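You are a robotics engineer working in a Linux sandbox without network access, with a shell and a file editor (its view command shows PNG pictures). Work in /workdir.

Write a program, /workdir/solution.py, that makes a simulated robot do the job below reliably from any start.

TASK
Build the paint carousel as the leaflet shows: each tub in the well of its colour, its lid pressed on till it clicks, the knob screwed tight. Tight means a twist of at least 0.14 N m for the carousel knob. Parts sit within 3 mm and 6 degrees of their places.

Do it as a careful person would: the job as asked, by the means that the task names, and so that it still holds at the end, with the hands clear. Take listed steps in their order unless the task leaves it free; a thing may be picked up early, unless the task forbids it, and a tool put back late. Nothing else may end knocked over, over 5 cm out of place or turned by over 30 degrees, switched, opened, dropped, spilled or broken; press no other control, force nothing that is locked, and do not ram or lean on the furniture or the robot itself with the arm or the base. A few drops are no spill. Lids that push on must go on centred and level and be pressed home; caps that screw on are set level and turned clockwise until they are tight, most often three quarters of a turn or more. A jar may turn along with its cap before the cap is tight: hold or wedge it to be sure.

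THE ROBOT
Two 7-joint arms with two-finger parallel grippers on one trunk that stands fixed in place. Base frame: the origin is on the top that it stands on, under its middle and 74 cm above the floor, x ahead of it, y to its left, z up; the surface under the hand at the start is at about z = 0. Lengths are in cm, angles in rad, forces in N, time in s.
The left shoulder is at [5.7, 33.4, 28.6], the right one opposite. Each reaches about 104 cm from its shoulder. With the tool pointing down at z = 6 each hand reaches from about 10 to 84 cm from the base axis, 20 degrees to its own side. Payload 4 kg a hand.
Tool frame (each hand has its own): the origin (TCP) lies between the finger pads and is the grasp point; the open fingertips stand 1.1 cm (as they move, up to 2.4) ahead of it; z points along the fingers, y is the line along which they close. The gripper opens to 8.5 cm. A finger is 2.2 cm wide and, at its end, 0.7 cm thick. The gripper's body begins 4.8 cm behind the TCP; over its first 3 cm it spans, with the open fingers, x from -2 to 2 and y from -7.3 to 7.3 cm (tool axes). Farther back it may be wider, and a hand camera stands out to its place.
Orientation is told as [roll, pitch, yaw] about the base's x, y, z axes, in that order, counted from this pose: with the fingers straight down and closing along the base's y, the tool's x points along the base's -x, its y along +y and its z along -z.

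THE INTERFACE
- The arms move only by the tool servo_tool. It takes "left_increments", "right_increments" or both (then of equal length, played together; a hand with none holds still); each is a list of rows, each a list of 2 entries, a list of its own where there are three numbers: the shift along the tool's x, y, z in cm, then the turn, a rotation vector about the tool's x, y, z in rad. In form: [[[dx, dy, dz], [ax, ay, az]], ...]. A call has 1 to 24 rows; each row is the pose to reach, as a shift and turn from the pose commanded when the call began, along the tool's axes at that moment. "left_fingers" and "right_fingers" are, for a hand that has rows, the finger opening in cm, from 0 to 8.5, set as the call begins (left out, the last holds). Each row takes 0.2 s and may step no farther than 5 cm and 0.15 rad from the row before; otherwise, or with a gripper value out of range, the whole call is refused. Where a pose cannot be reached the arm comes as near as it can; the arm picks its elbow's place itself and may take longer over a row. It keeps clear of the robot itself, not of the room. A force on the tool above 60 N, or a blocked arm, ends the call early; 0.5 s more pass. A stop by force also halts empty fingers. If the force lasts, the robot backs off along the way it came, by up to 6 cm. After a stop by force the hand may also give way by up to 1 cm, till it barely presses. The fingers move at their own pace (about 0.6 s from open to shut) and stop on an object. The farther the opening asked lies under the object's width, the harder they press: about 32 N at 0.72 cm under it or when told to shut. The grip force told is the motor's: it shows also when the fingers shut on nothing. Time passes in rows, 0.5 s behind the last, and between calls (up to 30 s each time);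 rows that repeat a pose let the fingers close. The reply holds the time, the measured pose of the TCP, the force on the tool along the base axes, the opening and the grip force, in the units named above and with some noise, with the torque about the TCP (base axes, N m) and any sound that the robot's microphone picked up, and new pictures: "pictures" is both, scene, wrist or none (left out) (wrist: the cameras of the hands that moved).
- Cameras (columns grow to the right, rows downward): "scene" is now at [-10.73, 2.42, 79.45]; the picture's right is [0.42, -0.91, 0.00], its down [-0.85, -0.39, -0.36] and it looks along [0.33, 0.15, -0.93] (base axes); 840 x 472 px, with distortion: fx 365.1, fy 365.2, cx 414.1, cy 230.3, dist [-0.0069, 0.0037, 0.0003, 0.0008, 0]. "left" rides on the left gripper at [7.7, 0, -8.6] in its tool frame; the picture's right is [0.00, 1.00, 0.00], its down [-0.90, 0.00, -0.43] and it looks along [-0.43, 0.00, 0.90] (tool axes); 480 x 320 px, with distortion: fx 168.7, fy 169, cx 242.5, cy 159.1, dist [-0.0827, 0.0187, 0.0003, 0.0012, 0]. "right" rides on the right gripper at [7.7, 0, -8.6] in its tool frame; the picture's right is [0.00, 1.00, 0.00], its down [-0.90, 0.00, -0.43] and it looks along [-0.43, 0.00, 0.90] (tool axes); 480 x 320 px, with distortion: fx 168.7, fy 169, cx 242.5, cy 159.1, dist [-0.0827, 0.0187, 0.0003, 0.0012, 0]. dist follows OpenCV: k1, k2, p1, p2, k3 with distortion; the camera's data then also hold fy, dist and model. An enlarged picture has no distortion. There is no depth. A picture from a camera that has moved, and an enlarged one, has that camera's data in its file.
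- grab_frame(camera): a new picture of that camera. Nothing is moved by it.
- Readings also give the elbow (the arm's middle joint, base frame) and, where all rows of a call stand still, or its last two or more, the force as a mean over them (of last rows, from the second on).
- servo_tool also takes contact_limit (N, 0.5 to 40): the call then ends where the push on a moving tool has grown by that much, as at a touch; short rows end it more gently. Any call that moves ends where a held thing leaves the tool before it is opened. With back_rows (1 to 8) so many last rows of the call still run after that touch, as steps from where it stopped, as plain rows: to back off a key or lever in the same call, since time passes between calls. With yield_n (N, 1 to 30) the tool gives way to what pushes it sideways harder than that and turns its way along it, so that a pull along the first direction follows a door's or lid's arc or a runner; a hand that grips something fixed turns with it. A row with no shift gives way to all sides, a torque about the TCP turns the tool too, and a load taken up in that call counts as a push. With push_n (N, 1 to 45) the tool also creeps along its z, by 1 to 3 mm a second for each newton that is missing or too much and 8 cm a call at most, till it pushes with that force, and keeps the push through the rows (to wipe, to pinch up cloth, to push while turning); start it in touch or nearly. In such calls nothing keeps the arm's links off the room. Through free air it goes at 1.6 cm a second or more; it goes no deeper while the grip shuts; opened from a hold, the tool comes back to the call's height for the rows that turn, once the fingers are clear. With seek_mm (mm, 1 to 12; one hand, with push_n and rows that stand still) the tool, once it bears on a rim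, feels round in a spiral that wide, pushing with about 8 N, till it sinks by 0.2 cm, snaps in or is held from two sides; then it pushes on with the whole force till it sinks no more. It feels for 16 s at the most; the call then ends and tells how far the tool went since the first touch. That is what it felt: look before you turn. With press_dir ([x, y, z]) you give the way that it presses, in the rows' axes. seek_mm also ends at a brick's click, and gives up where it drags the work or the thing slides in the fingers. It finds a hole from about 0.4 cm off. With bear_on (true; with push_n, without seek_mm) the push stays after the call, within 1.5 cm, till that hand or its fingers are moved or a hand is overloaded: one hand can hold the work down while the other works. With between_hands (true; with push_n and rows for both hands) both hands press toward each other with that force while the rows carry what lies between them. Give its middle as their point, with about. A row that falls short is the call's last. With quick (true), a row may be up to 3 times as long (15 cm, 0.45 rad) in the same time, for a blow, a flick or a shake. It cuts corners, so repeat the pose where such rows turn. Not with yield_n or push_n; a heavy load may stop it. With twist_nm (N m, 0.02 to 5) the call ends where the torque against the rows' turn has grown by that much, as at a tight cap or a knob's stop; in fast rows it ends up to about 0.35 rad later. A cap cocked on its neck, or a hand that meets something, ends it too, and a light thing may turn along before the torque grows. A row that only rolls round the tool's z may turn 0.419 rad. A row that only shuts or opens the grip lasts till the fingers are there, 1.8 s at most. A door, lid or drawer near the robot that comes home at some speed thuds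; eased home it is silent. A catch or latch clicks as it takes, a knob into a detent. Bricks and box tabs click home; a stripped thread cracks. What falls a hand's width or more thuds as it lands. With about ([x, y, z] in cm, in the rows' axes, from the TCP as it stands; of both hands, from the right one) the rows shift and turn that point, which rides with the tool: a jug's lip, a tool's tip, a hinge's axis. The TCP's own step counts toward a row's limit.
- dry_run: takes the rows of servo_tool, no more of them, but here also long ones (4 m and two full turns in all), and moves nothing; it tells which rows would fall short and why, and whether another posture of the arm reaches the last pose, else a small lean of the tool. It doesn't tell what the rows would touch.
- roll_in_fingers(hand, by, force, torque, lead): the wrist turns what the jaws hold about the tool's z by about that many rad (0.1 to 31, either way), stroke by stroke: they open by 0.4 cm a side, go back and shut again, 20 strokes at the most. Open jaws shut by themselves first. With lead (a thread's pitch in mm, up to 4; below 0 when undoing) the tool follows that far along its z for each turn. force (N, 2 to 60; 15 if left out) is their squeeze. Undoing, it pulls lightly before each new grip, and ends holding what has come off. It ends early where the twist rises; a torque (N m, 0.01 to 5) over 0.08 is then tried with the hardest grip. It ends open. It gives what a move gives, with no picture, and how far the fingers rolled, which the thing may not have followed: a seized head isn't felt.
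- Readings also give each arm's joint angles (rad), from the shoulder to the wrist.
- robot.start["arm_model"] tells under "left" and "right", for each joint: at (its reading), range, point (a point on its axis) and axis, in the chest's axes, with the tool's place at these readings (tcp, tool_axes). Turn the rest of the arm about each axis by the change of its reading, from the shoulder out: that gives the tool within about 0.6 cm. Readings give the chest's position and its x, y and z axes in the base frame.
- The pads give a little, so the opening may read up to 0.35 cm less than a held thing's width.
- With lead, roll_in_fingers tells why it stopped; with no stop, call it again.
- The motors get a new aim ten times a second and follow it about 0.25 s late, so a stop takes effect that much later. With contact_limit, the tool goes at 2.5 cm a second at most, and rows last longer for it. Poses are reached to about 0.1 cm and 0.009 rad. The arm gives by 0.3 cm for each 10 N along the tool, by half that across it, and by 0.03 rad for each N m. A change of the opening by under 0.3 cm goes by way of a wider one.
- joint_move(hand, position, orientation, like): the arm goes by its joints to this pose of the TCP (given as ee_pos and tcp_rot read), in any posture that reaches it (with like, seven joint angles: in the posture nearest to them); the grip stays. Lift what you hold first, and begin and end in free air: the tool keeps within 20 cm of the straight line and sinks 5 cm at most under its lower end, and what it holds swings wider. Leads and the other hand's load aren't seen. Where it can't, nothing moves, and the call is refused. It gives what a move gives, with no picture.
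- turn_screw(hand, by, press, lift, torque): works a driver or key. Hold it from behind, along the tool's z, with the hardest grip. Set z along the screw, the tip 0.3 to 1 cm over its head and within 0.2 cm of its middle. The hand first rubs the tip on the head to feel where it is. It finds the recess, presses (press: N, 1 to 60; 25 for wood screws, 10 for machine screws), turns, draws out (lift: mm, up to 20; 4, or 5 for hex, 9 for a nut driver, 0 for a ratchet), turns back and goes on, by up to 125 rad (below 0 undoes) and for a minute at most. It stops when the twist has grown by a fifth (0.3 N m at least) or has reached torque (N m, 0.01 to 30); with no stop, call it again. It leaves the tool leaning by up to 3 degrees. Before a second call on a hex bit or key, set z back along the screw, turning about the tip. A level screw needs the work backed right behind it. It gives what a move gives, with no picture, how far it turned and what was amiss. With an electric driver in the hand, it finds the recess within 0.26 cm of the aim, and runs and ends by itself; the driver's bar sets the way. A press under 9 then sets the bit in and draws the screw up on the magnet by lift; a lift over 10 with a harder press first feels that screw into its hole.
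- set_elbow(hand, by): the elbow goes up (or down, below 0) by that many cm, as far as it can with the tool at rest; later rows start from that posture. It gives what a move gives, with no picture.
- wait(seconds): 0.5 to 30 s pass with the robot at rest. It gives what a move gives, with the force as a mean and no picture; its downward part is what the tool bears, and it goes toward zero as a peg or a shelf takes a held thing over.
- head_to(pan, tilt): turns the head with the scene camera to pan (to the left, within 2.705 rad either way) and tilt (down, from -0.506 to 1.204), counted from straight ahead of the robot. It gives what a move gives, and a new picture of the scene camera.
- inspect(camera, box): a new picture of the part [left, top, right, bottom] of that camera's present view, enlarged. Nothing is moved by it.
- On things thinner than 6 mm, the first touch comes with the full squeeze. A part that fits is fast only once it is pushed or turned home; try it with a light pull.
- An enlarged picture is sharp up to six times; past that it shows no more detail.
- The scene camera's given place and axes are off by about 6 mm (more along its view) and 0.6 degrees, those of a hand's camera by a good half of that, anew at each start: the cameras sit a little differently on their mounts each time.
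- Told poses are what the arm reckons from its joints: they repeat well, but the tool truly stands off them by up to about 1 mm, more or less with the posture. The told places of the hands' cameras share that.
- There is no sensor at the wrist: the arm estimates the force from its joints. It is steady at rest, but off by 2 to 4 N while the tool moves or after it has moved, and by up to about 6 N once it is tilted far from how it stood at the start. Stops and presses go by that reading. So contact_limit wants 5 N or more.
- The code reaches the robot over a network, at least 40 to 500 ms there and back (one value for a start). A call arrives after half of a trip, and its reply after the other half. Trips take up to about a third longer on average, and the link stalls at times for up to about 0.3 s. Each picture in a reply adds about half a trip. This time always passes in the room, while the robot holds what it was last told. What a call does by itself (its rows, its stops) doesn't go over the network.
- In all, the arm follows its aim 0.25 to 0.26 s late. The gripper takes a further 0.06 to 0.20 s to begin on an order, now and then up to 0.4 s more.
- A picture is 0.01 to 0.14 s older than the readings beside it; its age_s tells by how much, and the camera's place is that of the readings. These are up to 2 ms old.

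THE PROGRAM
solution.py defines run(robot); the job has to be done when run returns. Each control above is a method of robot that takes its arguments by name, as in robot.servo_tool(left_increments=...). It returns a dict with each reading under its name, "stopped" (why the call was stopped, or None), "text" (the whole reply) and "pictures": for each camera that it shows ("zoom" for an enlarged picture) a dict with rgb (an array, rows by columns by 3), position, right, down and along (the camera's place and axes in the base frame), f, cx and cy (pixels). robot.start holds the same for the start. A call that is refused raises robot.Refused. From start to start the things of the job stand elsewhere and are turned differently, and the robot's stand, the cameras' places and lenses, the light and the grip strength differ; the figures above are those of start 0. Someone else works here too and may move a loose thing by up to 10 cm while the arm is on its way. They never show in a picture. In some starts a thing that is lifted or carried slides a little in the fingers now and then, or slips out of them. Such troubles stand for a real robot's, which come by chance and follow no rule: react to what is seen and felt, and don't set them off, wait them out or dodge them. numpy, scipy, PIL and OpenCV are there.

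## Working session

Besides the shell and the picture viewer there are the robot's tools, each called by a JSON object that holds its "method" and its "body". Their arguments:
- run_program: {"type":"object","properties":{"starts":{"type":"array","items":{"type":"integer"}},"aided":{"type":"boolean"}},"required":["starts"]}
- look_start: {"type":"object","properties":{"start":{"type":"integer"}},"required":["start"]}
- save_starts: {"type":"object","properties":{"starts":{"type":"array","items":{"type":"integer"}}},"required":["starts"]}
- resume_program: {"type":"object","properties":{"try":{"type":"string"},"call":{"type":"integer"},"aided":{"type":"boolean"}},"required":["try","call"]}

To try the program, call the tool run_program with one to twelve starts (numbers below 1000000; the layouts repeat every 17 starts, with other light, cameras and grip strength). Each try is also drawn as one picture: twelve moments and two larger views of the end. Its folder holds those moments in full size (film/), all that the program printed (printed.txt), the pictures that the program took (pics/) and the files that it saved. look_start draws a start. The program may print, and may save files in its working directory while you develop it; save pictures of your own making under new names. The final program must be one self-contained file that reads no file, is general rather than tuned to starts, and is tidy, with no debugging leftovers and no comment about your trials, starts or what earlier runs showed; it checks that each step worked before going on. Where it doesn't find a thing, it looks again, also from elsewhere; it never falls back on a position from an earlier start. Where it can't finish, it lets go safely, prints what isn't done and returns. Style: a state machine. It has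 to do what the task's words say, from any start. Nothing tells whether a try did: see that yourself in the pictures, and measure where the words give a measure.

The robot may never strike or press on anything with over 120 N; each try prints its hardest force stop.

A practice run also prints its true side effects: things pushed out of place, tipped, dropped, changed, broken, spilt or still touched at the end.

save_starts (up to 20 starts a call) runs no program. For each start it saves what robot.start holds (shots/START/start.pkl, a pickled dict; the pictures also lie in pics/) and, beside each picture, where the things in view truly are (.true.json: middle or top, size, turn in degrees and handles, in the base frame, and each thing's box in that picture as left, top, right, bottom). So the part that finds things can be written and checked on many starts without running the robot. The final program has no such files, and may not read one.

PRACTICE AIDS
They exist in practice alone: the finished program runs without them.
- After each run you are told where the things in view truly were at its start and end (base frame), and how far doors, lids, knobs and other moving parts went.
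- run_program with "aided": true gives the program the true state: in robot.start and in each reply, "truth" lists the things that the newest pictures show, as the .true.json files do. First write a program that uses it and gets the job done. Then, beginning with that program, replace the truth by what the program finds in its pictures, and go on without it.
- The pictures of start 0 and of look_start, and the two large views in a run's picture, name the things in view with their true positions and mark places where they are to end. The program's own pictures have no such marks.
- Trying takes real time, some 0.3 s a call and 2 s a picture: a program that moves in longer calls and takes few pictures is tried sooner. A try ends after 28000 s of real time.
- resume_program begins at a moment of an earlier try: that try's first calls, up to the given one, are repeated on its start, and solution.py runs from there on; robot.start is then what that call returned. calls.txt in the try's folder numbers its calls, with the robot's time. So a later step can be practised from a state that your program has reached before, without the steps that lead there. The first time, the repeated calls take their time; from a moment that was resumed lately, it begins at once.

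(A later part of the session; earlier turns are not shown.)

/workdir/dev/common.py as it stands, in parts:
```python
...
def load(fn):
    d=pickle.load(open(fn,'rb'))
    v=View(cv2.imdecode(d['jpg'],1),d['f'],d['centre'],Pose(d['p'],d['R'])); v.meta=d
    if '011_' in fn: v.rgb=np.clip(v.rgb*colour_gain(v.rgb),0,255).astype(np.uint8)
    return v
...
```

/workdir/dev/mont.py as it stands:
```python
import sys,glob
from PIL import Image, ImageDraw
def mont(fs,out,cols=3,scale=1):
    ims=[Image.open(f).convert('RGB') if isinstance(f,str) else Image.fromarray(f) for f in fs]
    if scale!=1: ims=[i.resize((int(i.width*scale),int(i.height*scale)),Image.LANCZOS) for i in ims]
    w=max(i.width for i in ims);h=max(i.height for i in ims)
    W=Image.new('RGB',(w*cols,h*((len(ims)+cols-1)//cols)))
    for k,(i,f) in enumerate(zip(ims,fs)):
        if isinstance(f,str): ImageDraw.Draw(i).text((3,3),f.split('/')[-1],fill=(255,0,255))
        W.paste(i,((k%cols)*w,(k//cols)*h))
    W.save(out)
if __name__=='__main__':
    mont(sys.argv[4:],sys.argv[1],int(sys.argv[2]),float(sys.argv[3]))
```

{"method": "run_program", "body": {"starts": [1014,1015,1016,1017,1018,1019,1020,1021]}}

```text
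start 1014: the program ran to its end; ended at 1138 s after 681 calls; force stops 0; side effects: none; picture: runs/025_start1014/film.png
truly, at the start (base frame, cm): carousel foot middle [17.9, 14.8, 5.5], turned 17.0 degrees; bearing ring middle [16.1, 29.9, 0.6], turned -155.0 degrees; carousel turntable middle [40.4, 45.5, 2.7], turned -173.0 degrees; red paint tub middle [37.8, 19.3, 1.9], turned -84.0 degrees; yellow paint tub middle [10.4, -7.5, 1.9], turned 97.0 degrees; green paint tub middle [15.8, 2.8, 1.9], turned 129.0 degrees; blue paint tub middle [34.8, -7.2, 2.8], turned 90.0 degrees; purple paint tub middle [33.8, 5.9, 1.6], turned -178.0 degrees; carrying grip middle [45.9, 23.4, 1.8], turned -61.0 degrees; red tub lid middle [32.1, -15.5, 1.5], turned 139.0 degrees; yellow tub lid middle [38.7, 11.2, 0.6], turned 149.0 degrees; green tub lid middle [45.4, 12.8, 0.6], turned -146.0 degrees; blue tub lid middle [31.5, 18.6, 0.6], turned 171.0 degrees; purple tub lid middle [43.9, 3.5, 1.1], turned -166.0 degrees; carousel knob middle [20.2, 39.1, 0.9], turned 135.0 degrees; carousel part board middle [36.5, 37.5, 0.5], turned -90.0 degrees
truly, at the end (base frame, cm): carousel foot middle [17.9, 14.8, 5.5], turned 17.0 degrees; bearing ring middle [17.9, 14.9, 2.4], turned -151.0 degrees; carousel turntable middle [17.9, 14.8, 4.7], turned -170.0 degrees; red paint tub middle [16.9, 20.5, 5.6], turned -37.0 degrees; yellow paint tub middle [12.1, 15.6, 5.6], turned 39.0 degrees; green paint tub middle [15.4, 9.6, 5.6], turned 133.0 degrees; blue paint tub middle [22.0, 10.7, 5.6], turned 136.0 degrees; purple paint tub middle [23.0, 17.5, 5.6], turned -169.0 degrees; carrying grip middle [17.9, 14.8, 8.3], turned -60.0 degrees; red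 tub lid middle [16.9, 20.5, 7.5], turned 143.0 degrees; yellow tub lid middle [12.1, 15.6, 7.5], turned 152.0 degrees; green tub lid middle [15.4, 9.6, 7.5], turned -144.0 degrees; blue tub lid middle [22.0, 10.7, 7.5], turned 141.0 degrees; purple tub lid middle [23.0, 17.5, 7.5], turned -134.0 degrees; carousel knob middle [17.9, 14.8, 11.2], turned -149.0 degrees
grasp, knob: the fingers met something
grasp, knob: the fingers met something
grasp, green tub: it has moved
approach, green tub: it is not where it seemed to be
approach, green tub: it is not where it seemed to be
grasp, green tub: it has moved
The carousel is built.

start 1015: the program ran to its end; ended at 984 s after 587 calls; force stops 0; side effects: none; picture: runs/025_start1015/film.png
truly, at the start (base frame, cm): carousel foot middle [41.1, 12.4, 5.5], turned -169.0 degrees; bearing ring middle [17.5, 18.9, 0.6], turned 117.0 degrees; carousel turntable middle [39.4, 46.6, 2.4], turned -106.0 degrees; red paint tub middle [21.9, -27.2, 1.9], turned 131.0 degrees; yellow paint tub middle [45.1, -0.8, 1.9], turned 79.0 degrees; green paint tub middle [61.2, -17.6, 1.9], turned 114.0 degrees; blue paint tub middle [27.9, 16.2, 1.9], turned -64.0 degrees; purple paint tub middle [25.6, -17.7, 2.8], turned -166.0 degrees; carrying grip middle [18.0, 46.6, 1.8], turned -1.0 degrees; red tub lid middle [34.3, -19.2, 1.5], turned 1.0 degrees; yellow tub lid middle [41.5, -11.7, 1.5], turned 1.0 degrees; green tub lid middle [15.5, -0.8, 0.6], turned 104.0 degrees; blue tub lid middle [37.3, -1.5, 1.1], turned 160.0 degrees; purple tub lid middle [19.5, 12.7, 0.6], turned 171.0 degrees; carousel knob middle [18.1, 28.0, 0.9], turned 75.0 degrees; carousel leaflet middle [62.4, 9.3,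 13.3], turned -91.0 degrees
truly, at the end (base frame, cm): carousel foot middle [37.3, 7.9, 5.5], turned -173.0 degrees; carousel turntable middle [37.3, 7.9, 4.7], turned -104.0 degrees; red paint tub middle [31.8, 9.3, 5.6], turned 133.0 degrees; yellow paint tub middle [34.2, 3.0, 5.6], turned 49.0 degrees; green paint tub middle [41.0, 3.4, 5.6], turned 118.0 degrees; blue paint tub middle [42.7, 10.0, 5.6], turned -106.0 degrees; purple paint tub middle [37.0, 13.6, 5.6], turned -118.0 degrees; carrying grip middle [37.3, 7.9, 8.3], turned -1.0 degrees; red tub lid middle [31.8, 9.3, 7.5], turned 3.0 degrees; yellow tub lid middle [34.2, 3.0, 7.5], turned -12.0 degrees; green tub lid middle [41.0, 3.4, 7.5], turned 105.0 degrees; blue tub lid middle [42.7, 10.0, 7.5], turned 128.0 degrees; purple tub lid middle [37.0, 13.6, 7.5], turned 126.0 degrees; carousel knob middle [37.3, 7.9, 11.2], turned 122.0 degrees; yellow painting shirt middle [38.9, -38.0, 3.3], its own corners (two of the hem, then the upper outer ends) [[30.5, -39.0, 0.2], [37.5, -37.6, 0.1], [43.4, -47.8, 0.1], [32.9, -30.6, 0.1]], the middle of its top edge [47.6, -40.6, 0.2], 21% lying open
calibrate, bearing ring: the pictures of the foot disagree
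The carousel is built.

start 1016: the program ran to its end; ended at 1011 s after 547 calls; force stops 0; side effects: none; picture: runs/025_start1016/film.png
truly, at the start (base frame, cm): carousel foot middle [40.2, 16.0, 5.5], turned -101.0 degrees; bearing ring middle [27.1, 36.1, 1.5], turned 161.0 degrees; carousel turntable middle [39.7, 36.1, 2.7], turned -94.0 degrees; red paint tub middle [33.7, -14.7, 2.8], turned -149.0 degrees; yellow paint tub middle [19.4, -1.9, 1.9], turned -157.0 degrees; green paint tub middle [20.0, 20.6, 1.9], turned -123.0 degrees; blue paint tub middle [33.5, 1.4, 2.8], turned 97.0 degrees; purple paint tub middle [24.5, -20.2, 1.9], turned 127.0 degrees; carrying grip middle [30.6, 55.0, 1.8], turned -163.0 degrees; red tub lid middle [29.6, -4.0, 1.5], turned -22.0 degrees; yellow tub lid middle [45.6, -5.6, 1.5], turned -120.0 degrees; green tub lid middle [49.1, -16.2, 1.5], turned -47.0 degrees; blue tub lid middle [13.7, -13.4, 0.6], turned 82.0 degrees; purple tub lid middle [26.6, 8.8, 0.6], turned -113.0 degrees; carousel knob middle [20.3, 44.1, 0.9], turned -126.0 degrees; yellow painting shirt middle [38.9, -33.0, 3.3], its own corners (two of the hem, then the upper outer ends) [[30.5, -34.0, 0.2], [37.5, -32.6, 0.1], [43.4, -42.8, 0.1], [32.9, -25.6, 0.1]], the middle of its top edge [47.6, -35.6, 0.2], 21% lying open
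truly, at the end (base frame, cm): carousel foot middle [40.2, 16.0, 5.5], turned -101.0 degrees; bearing ring middle [40.2, 16.0, 2.4], turned 159.0 degrees; carousel turntable middle [40.2, 15.9, 4.7], turned -91.0 degrees; red paint tub middle [34.5, 16.0, 5.6], turned -118.0 degrees; yellow paint tub middle [38.3, 10.5, 5.6], turned 174.0 degrees; green paint tub middle [44.9, 12.3, 5.6], turned -123.0 degrees; blue paint tub middle [45.1, 19.2, 5.6], turned 99.0 degrees; purple paint tub middle [38.6, 21.4, 5.6], turned 143.0 degrees; carrying grip middle [40.3, 15.9, 8.3], turned -151.0 degrees; red tub lid middle [34.5, 16.0, 7.5], turned -36.0 degrees; yellow tub lid middle [38.3, 10.5, 7.5], turned -119.0 degrees; green tub lid middle [44.9, 12.3, 7.5], turned -62.0 degrees; blue tub lid middle [45.1, 19.2, 7.5], turned 84.0 degrees; purple tub lid middle [38.6, 21.4, 7.5], turned -113.0 degrees; carousel knob middle [40.2, 16.0, 11.2], turned -123.0 degrees
The carousel is built.

start 1017: the program ran to its end; ended at 1053 s after 639 calls; force stops 0; side effects: none; picture: runs/025_start1017/film.png
truly, at the start (base frame, cm): carousel foot middle [34.0, 20.0, 5.5], turned -90.0 degrees; carousel turntable middle [32.3, 38.0, 2.7], turned -166.0 degrees; red paint tub middle [17.8, -15.8, 1.9], turned -4.0 degrees; yellow paint tub middle [22.5, 21.7, 1.9], turned 170.0 degrees; green paint tub middle [13.2, 15.9, 1.9], turned 103.0 degrees; blue paint tub middle [33.3, -10.5, 2.8], turned 123.0 degrees; purple paint tub middle [31.5, 9.5, 1.9], turned 107.0 degrees; carrying grip middle [21.0, 6.6, 2.7], turned 139.0 degrees; red tub lid middle [54.7, -7.3, 0.6], turned -180.0 degrees; yellow tub lid middle [46.7, -18.3, 0.6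], turned 175.0 degrees; green tub lid middle [12.5, 26.9, 0.6], turned -106.0 degrees; blue tub lid middle [32.1, -2.1, 1.5], turned -32.0 degrees; purple tub lid middle [22.4, 0.8, 1.5], turned -134.0 degrees; carousel knob middle [20.5, 14.3, 0.9], turned 163.0 degrees; carousel leaflet middle [57.3, 20.3, 13.3], turned -90.0 degrees; yellow painting shirt middle [33.9, -28.0, 3.3], its own corners (two of the hem, then the upper outer ends) [[25.5, -28.9, 0.2], [32.5, -27.6, 0.1], [38.4, -37.7, 0.1], [27.9, -20.6, 0.1]], the middle of its top edge [42.6, -30.6, 0.2], 21% lying open
truly, at the end (base frame, cm): carousel foot middle [34.0, 20.1, 5.5], turned -90.0 degrees; carousel turntable middle [34.0, 20.0, 4.7], turned -154.0 degrees; red paint tub middle [31.4, 25.3, 5.6], turned 14.0 degrees; yellow paint tub middle [28.2, 19.2, 5.6], turned 172.0 degrees; green paint tub middle [32.9, 14.4, 5.6], turned 136.0 degrees; blue paint tub middle [39.0, 17.3, 5.6], turned 114.0 degrees; purple paint tub middle [38.1, 24.0, 5.6], turned -1.0 degrees; carrying grip middle [34.0, 20.0, 8.3], turned 145.0 degrees; red tub lid middle [31.4, 25.3, 7.5], turned -176.0 degrees; yellow tub lid middle [28.2, 19.2, 7.5], turned 179.0 degrees; green tub lid middle [32.9, 14.4, 7.5], turned -135.0 degrees; blue tub lid middle [39.0, 17.3, 7.5], turned -31.0 degrees; purple tub lid middle [38.1, 24.0, 7.5], turned -74.0 degrees; carousel knob middle [34.0, 20.1, 11.2], turned 39.0 degrees; carousel part board middle [30.9, 42.2, 0.5], turned -90.0 degrees
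grasp, knob: it left the fingers
The carousel is built.

start 1018: the program ran to its end; ended at 1059 s after 496 calls; force stops 0; side effects: none; picture: runs/025_start1018/film.png
truly, at the start (base frame, cm): carousel foot middle [34.9, 10.8, 5.5], turned -77.0 degrees; bearing ring middle [29.3, 25.0, 1.5], turned 34.0 degrees; carousel turntable middle [40.4, 44.0, 2.7], turned 0.0 degrees; red paint tub middle [20.6, 9.7, 1.9], turned 18.0 degrees; yellow paint tub middle [19.3, -16.1, 1.9], turned -168.0 degrees; green paint tub middle [28.9, -0.6, 1.9], turned -2.0 degrees; blue paint tub middle [18.2, -23.7, 1.9], turned 107.0 degrees; purple paint tub middle [18.7, -8.3, 1.9], turned 16.0 degrees; carrying grip middle [28.6, 36.3, 2.7], turned -81.0 degrees; red tub lid middle [32.4, -11.5, 1.5], turned -95.0 degrees; yellow tub lid middle [43.0, 27.8, 1.5], turned 166.0 degrees; green tub lid middle [26.5, -12.6, 1.5], turned -167.0 degrees; blue tub lid middle [41.0, -22.3, 1.5], turned 77.0 degrees; purple tub lid middle [47.2, 6.7, 0.6], turned 102.0 degrees; carousel knob middle [17.9, 18.6, 0.9], turned 56.0 degrees; yellow painting shirt middle [38.9, -38.0, 3.3], its own corners (two of the hem, then the upper outer ends) [[30.5, -38.9, 0.2], [37.5, -37.6, 0.1], [43.4, -47.7, 0.1], [32.9, -30.6, 0.1]], the middle of its top edge [47.6, -40.6, 0.2], 21% lying open
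truly, at the end (base frame, cm): carousel foot middle [34.9, 10.8, 5.5], turned -77.0 degrees; bearing ring middle [35.0, 10.8, 2.4], turned 28.0 degrees; carousel turntable middle [35.0, 10.8, 4.7], turned 1.0 degrees; red paint tub middle [35.0, 5.0, 5.6], turned -14.0 degrees; yellow paint tub middle [40.6, 9.1, 5.6], turned 164.0 degrees; green paint tub middle [38.3, 15.6, 5.6], turned -2.0 degrees; blue paint tub middle [31.5, 15.5, 5.6], turned 110.0 degrees; purple paint tub middle [29.5, 9.0, 5.6], turned 32.0 degrees; carrying grip middle [35.0, 10.8, 8.3], turned -65.0 degrees; red tub lid middle [35.0, 5.0, 7.5], turned -126.0 degrees; yellow tub lid middle [40.6, 9.1, 7.5], turned 166.0 degrees; green tub lid middle [38.3, 15.6, 7.5], turned -138.0 degrees; blue tub lid middle [31.5, 15.5, 7.5], turned 64.0 degrees; purple tub lid middle [29.5, 9.0, 7.5], turned 134.0 degrees; carousel knob middle [34.9, 10.8, 11.2], turned -16.0 degrees; yellow painting shirt middle [38.9, -38.0, 3.3], its own corners (two of the hem, then the upper outer ends) [[30.5, -38.9, 0.2], [37.5, -37.6, 0.1], [43.4, -47.7, 0.1], [32.9, -30.6, 0.1]], the middle of its top edge [47.6, -40.6, 0.2], 21% lying open
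The carousel is built.

start 1019: the program ran to its end; ended at 1160 s after 557 calls; force stops 0; side effects: none; picture: runs/025_start1019/film.png
truly, at the start (base frame, cm): carousel foot middle [40.6, 6.8, 5.5], turned 78.0 degrees; bearing ring middle [25.2, 8.7, 0.6], turned 58.0 degrees; carousel turntable middle [39.2, 49.5, 2.3], turned 73.0 degrees; red paint tub middle [42.1, 18.1, 1.9], turned -169.0 degrees; yellow paint tub middle [38.3, -5.0, 2.8], turned -161.0 degrees; green paint tub middle [19.0, 3.3, 1.9], turned -170.0 degrees; blue paint tub middle [26.1, -28.2, 1.9], turned -169.0 degrees; purple paint tub middle [44.1, -20.6, 2.8], turned 79.0 degrees; carrying grip middle [33.7, 18.6, 1.8], turned 162.0 degrees; red tub lid middle [26.1, -19.1, 1.5], turned 68.0 degrees; yellow tub lid middle [46.7, -5.9, 1.5], turned -90.0 degrees; green tub lid middle [32.1, -21.0, 1.5], turned 31.0 degrees; blue tub lid middle [50.5, -14.9, 1.3], turned 145.0 degrees; purple tub lid middle [12.6, -6.8, 0.6], turned 173.0 degrees; carousel knob middle [22.0, 42.5, 1.5], turned 29.0 degrees; carousel leaflet middle [61.5, 10.0, 13.3], turned -90.0 degrees
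truly, at the end (base frame, cm): carousel foot middle [40.6, 6.8, 5.5], turned 78.0 degrees; bearing ring middle [40.6, 6.8, 2.4], turned 63.0 degrees; carousel turntable middle [40.6, 6.8, 4.7], turned 75.0 degrees; red paint tub middle [46.3, 5.3, 5.6], turned -137.0 degrees; yellow paint tub middle [43.8, 11.7, 5.6], turned -159.0 degrees; green paint tub middle [37.1, 11.3, 5.6], turned -153.0 degrees; blue paint tub middle [35.2, 4.9, 5.6], turned 147.0 degrees; purple paint tub middle [40.9, 1.1, 5.6], turned 80.0 degrees; carrying grip middle [40.6, 6.8, 8.3], turned 164.0 degrees; red tub lid middle [46.3, 5.3, 7.5], turned 70.0 degrees; yellow tub lid middle [43.8, 11.7, 7.5], turned -87.0 degrees; green tub lid middle [37.1, 11.3, 7.5], turned 32.0 degrees; blue tub lid middle [35.2, 4.9, 7.5], turned 148.0 degrees; purple tub lid middle [40.9, 1.1, 7.5], turned 127.0 degrees; carousel knob middle [40.6, 6.8, 11.2], turned -60.0 degrees; yellow painting shirt middle [38.9, -38.0, 3.3], its own corners (two of the hem, then the upper outer ends) [[30.5, -39.0, 0.2], [37.5, -37.6, 0.1], [43.4, -47.8, 0.1], [32.9, -30.6, 0.1]], the middle of its top edge [47.6, -40.6, 0.2], 21% lying open
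The carousel is built.

start 1020: the program ran to its end; ended at 1023 s after 527 calls; force stops 0; side effects: none; picture: runs/025_start1020/film.png
truly, at the start (base frame, cm): carousel foot middle [34.0, 20.0, 5.5], turned -90.0 degrees; bearing ring middle [21.6, 31.9, 1.2], turned 152.0 degrees; carousel turntable middle [35.7, 42.5, 2.7], turned -90.0 degrees; red paint tub middle [27.6, -10.0, 2.8], turned 98.0 degrees; yellow paint tub middle [28.2, -0.5, 2.8], turned 116.0 degrees; green paint tub middle [18.8, 14.0, 1.9], turned 149.0 degrees; blue paint tub middle [15.9, -6.9, 1.9], turned 156.0 degrees; purple paint tub middle [13.6, 21.6, 1.9], turned 163.0 degrees; carrying grip middle [43.4, 26.9, 1.8], turned 179.0 degrees; red tub lid middle [21.6, 4.9, 1.5], turned -91.0 degrees; yellow tub lid middle [52.9, -14.3, 0.6], turned -160.0 degrees; green tub lid middle [11.0, 2.1, 0.6], turned -14.0 degrees; blue tub lid middle [48.8, -6.7, 0.6], turned -114.0 degrees; purple tub lid middle [40.1, 9.6, 0.6], turned -84.0 degrees; carousel knob middle [21.5, 60.3, 0.9], turned -110.0 degrees; carousel leaflet middle [56.5, 20.0, 13.3], turned -90.0 degrees
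truly, at the end (base frame, cm): carousel foot middle [34.0, 20.0, 5.5], turned -90.0 degrees; carousel turntable middle [34.0, 19.9, 4.7], turned -90.0 degrees; red paint tub middle [28.2, 19.8, 5.6], turned 110.0 degrees; yellow paint tub middle [32.3, 14.4, 5.6], turned 104.0 degrees; green paint tub middle [38.7, 16.5, 5.6], turned 153.0 degrees; blue paint tub middle [38.7, 23.3, 5.6], turned -156.0 degrees; purple paint tub middle [32.1, 25.4, 5.6], turned 166.0 degrees; carrying grip middle [34.0, 19.9, 8.3], turned -180.0 degrees; red tub lid middle [28.2, 19.8, 7.5], turned -120.0 degrees; yellow tub lid middle [32.3, 14.4, 7.5], turned -165.0 degrees; green tub lid middle [38.7, 16.5, 7.5], turned -16.0 degrees; blue tub lid middle [38.7, 23.3, 7.5], turned -130.0 degrees; purple tub lid middle [32.1, 25.4, 7.5], turned -84.0 degrees; carousel knob middle [34.0, 20.0, 11.2], turned -63.0 degrees; carousel part board middle [31.5, 42.5, 0.5], turned -90.0 degrees
grasp, knob: it has moved
approach, knob: it is not where it seemed to be
The carousel is built.

start 1021: the program ran to its end; ended at 1105 s after 525 calls; force stops 0; side effects: none; picture: runs/025_start1021/film.png
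truly, at the start (base frame, cm): carousel foot middle [39.2, 13.1, 5.5], turned -102.0 degrees; bearing ring middle [35.2, 55.4, 0.6], turned 168.0 degrees; carousel turntable middle [40.5, 33.7, 2.7], turned 179.0 degrees; red paint tub middle [25.3, -25.3, 1.9], turned 67.0 degrees; yellow paint tub middle [27.4, 23.9, 1.9], turned -33.0 degrees; green paint tub middle [26.3, 8.2, 1.9], turned 134.0 degrees; blue paint tub middle [51.0, -19.4, 1.9], turned 124.0 degrees; purple paint tub middle [16.8, -6.7, 1.9], turned 87.0 degrees; carrying grip middle [15.1, 31.8, 1.8], turned -142.0 degrees; red tub lid middle [16.9, -15.5, 0.6], turned -121.0 degrees; yellow tub lid middle [49.3, -13.3, 1.5], turned 162.0 degrees; green tub lid middle [21.3, 23.2, 0.6], turned -149.0 degrees; blue tub lid middle [46.8, -0.8, 1.5], turned 142.0 degrees; purple tub lid middle [31.0, -11.4, 1.5], turned 116.0 degrees; carousel knob middle [23.3, 14.9, 0.9], turned -28.0 degrees; carousel leaflet middle [62.3, 14.8, 13.3], turned -90.0 degrees
truly, at the end (base frame, cm): carousel foot middle [39.3, 13.2, 5.5], turned -102.0 degrees; bearing ring middle [39.2, 13.2, 2.4], turned 167.0 degrees; carousel turntable middle [39.2, 13.1, 4.7], turned -177.0 degrees; red paint tub middle [38.8, 18.9, 5.6], turned 27.0 degrees; yellow paint tub middle [33.6, 14.6, 5.6], turned -28.0 degrees; green paint tub middle [36.1, 8.2, 5.6], turned 92.0 degrees; blue paint tub middle [42.9, 8.6, 5.6], turned 124.0 degrees; purple paint tub middle [44.6, 15.2, 5.6], turned 165.0 degrees; carrying grip middle [39.2, 13.1, 8.3], turned -138.0 degrees; red tub lid middle [38.8, 18.9, 7.5], turned -118.0 degrees; yellow tub lid middle [33.6, 14.6, 7.5], turned 135.0 degrees; green tub lid middle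 [36.1, 8.2, 7.5], turned -132.0 degrees; blue tub lid middle [42.9, 8.6, 7.5], turned 160.0 degrees; purple tub lid middle [44.6, 15.2, 7.5], turned -142.0 degrees; carousel knob middle [39.3, 13.2, 11.2], turned -129.0 degrees
The carousel is built.
```

```bash
cd /workdir; cmp solution.py runs/025_start1021/solution.py && cmp solution.py runs/024_start1005/solution.py && echo same; python - <<'EOF'
import glob,sys,json,re
sys.path.insert(0,'dev')
import numpy as np
from PIL import Image, ImageDraw
from mont import mont
def zooms(d): return sorted(glob.glob(d+'/pics/*_zoom.png'),key=lambda f:int(f.split('/')[-1].split('_')[0]))
ims=[]
for d in sorted(glob.glob('runs/02[45]_*')):
    im=Image.open(zooms(d)[-7]).convert('RGB').crop((120,40,360,280)); ImageDraw.Draw(im).text((3,3),d[-4:],fill=(255,0,255)); ims.append(np.array(im))
mont(ims,'pics/end17.png',6,1)
print(open(zooms('runs/025_start1014')[40].replace('.png','.json')).read()[:400])
ims=[]
for d,P in (('runs/024_start1008',[44.7,5.1,.6]),('runs/025_start1014',[20.2,39.1,.9])):
    n=0
    for f in zooms(d):
        j=json.load(open(f.replace('.png','.json'))); r=np.array(P)-j['position']; z=r@j['along']
        u,v=j['cx']+j['f']*(r@j['right'])/z, j['cy']+j['f']*(r@j['down'])/z
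        if 0<z<24 and abs(u-240)<50 and abs(v-160)<50:
            n+=1
            if n%3==0 and n<10:
                im=Image.open(f).convert('RGB'); ImageDraw.Draw(im).text((3,3),d[-4:]+' '+f.split('/')[-1],fill=(255,0,255)); ims.append(np.array(im))
    print(d,n)
mont(ims,'pics/met.png',3,.8)
EOF
```

```text
same
{"position": [24.86, 56.16, 34.71], "right": [0.8665, -0.4993, 0.0013], "down": [-0.4514, -0.7823, 0.4293], "along": [-0.2134, -0.3725, -0.9031], "f": 367.2, "cx": -38.3, "cy": 221.2, "age_s": 0.102}
runs/024_start1008 9
runs/025_start1014 9
```

View /workdir/pics/end17.png

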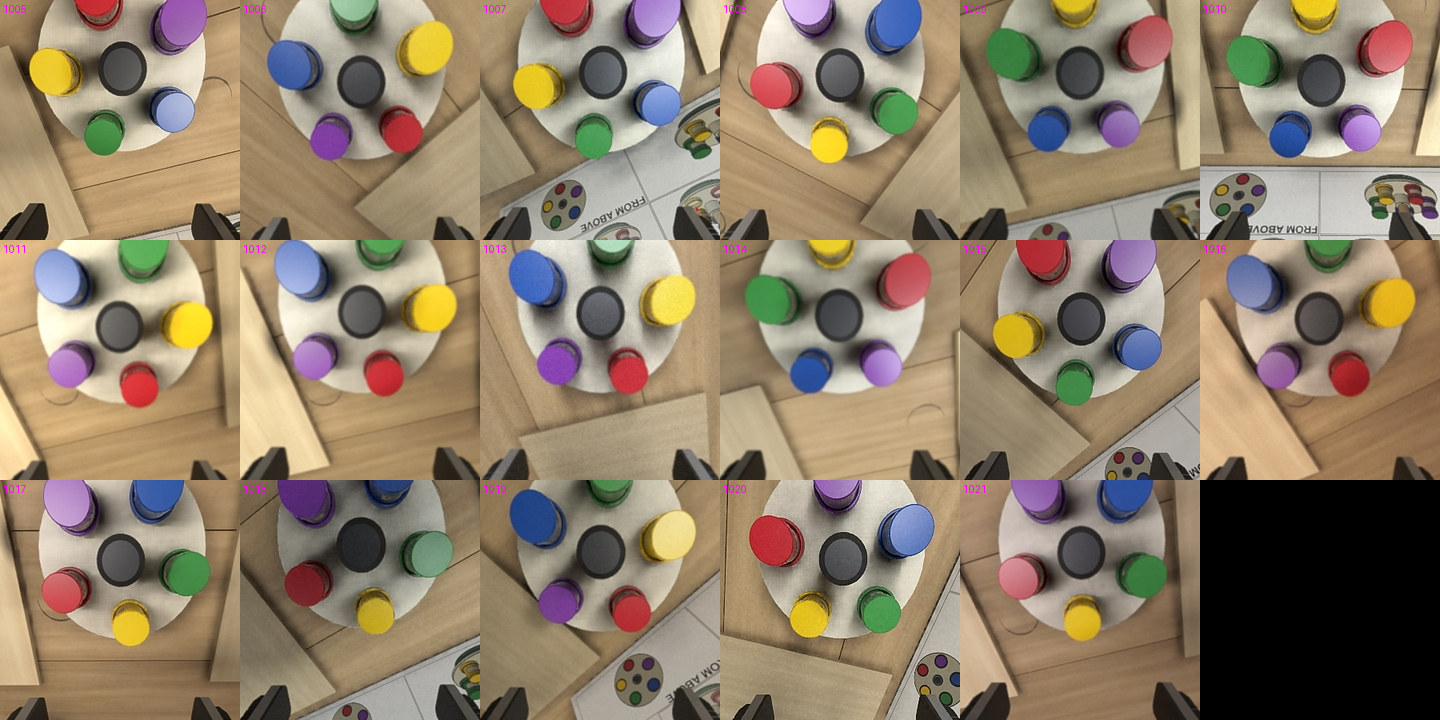

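View /workdir/pics/met.png

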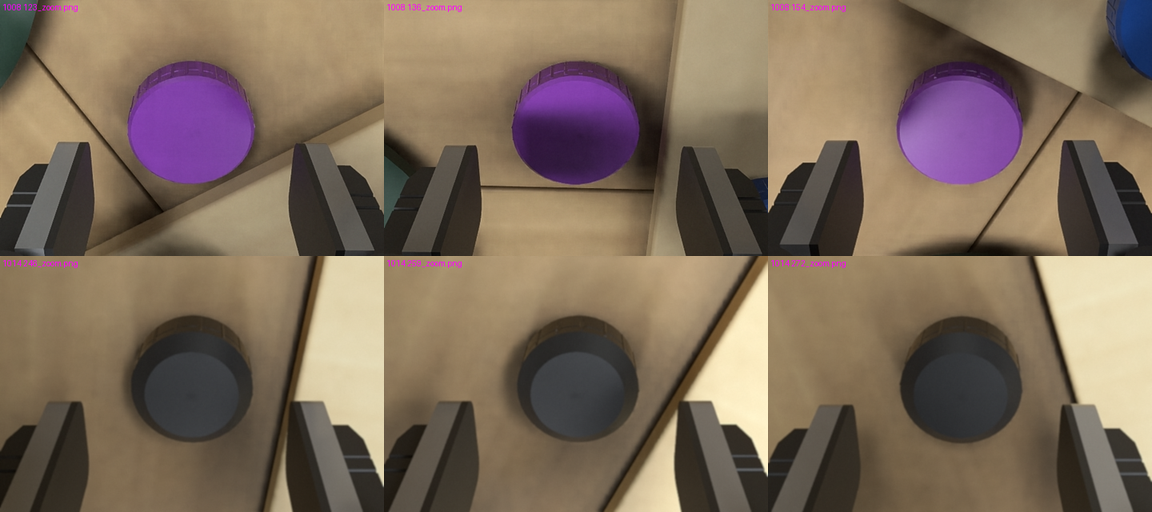

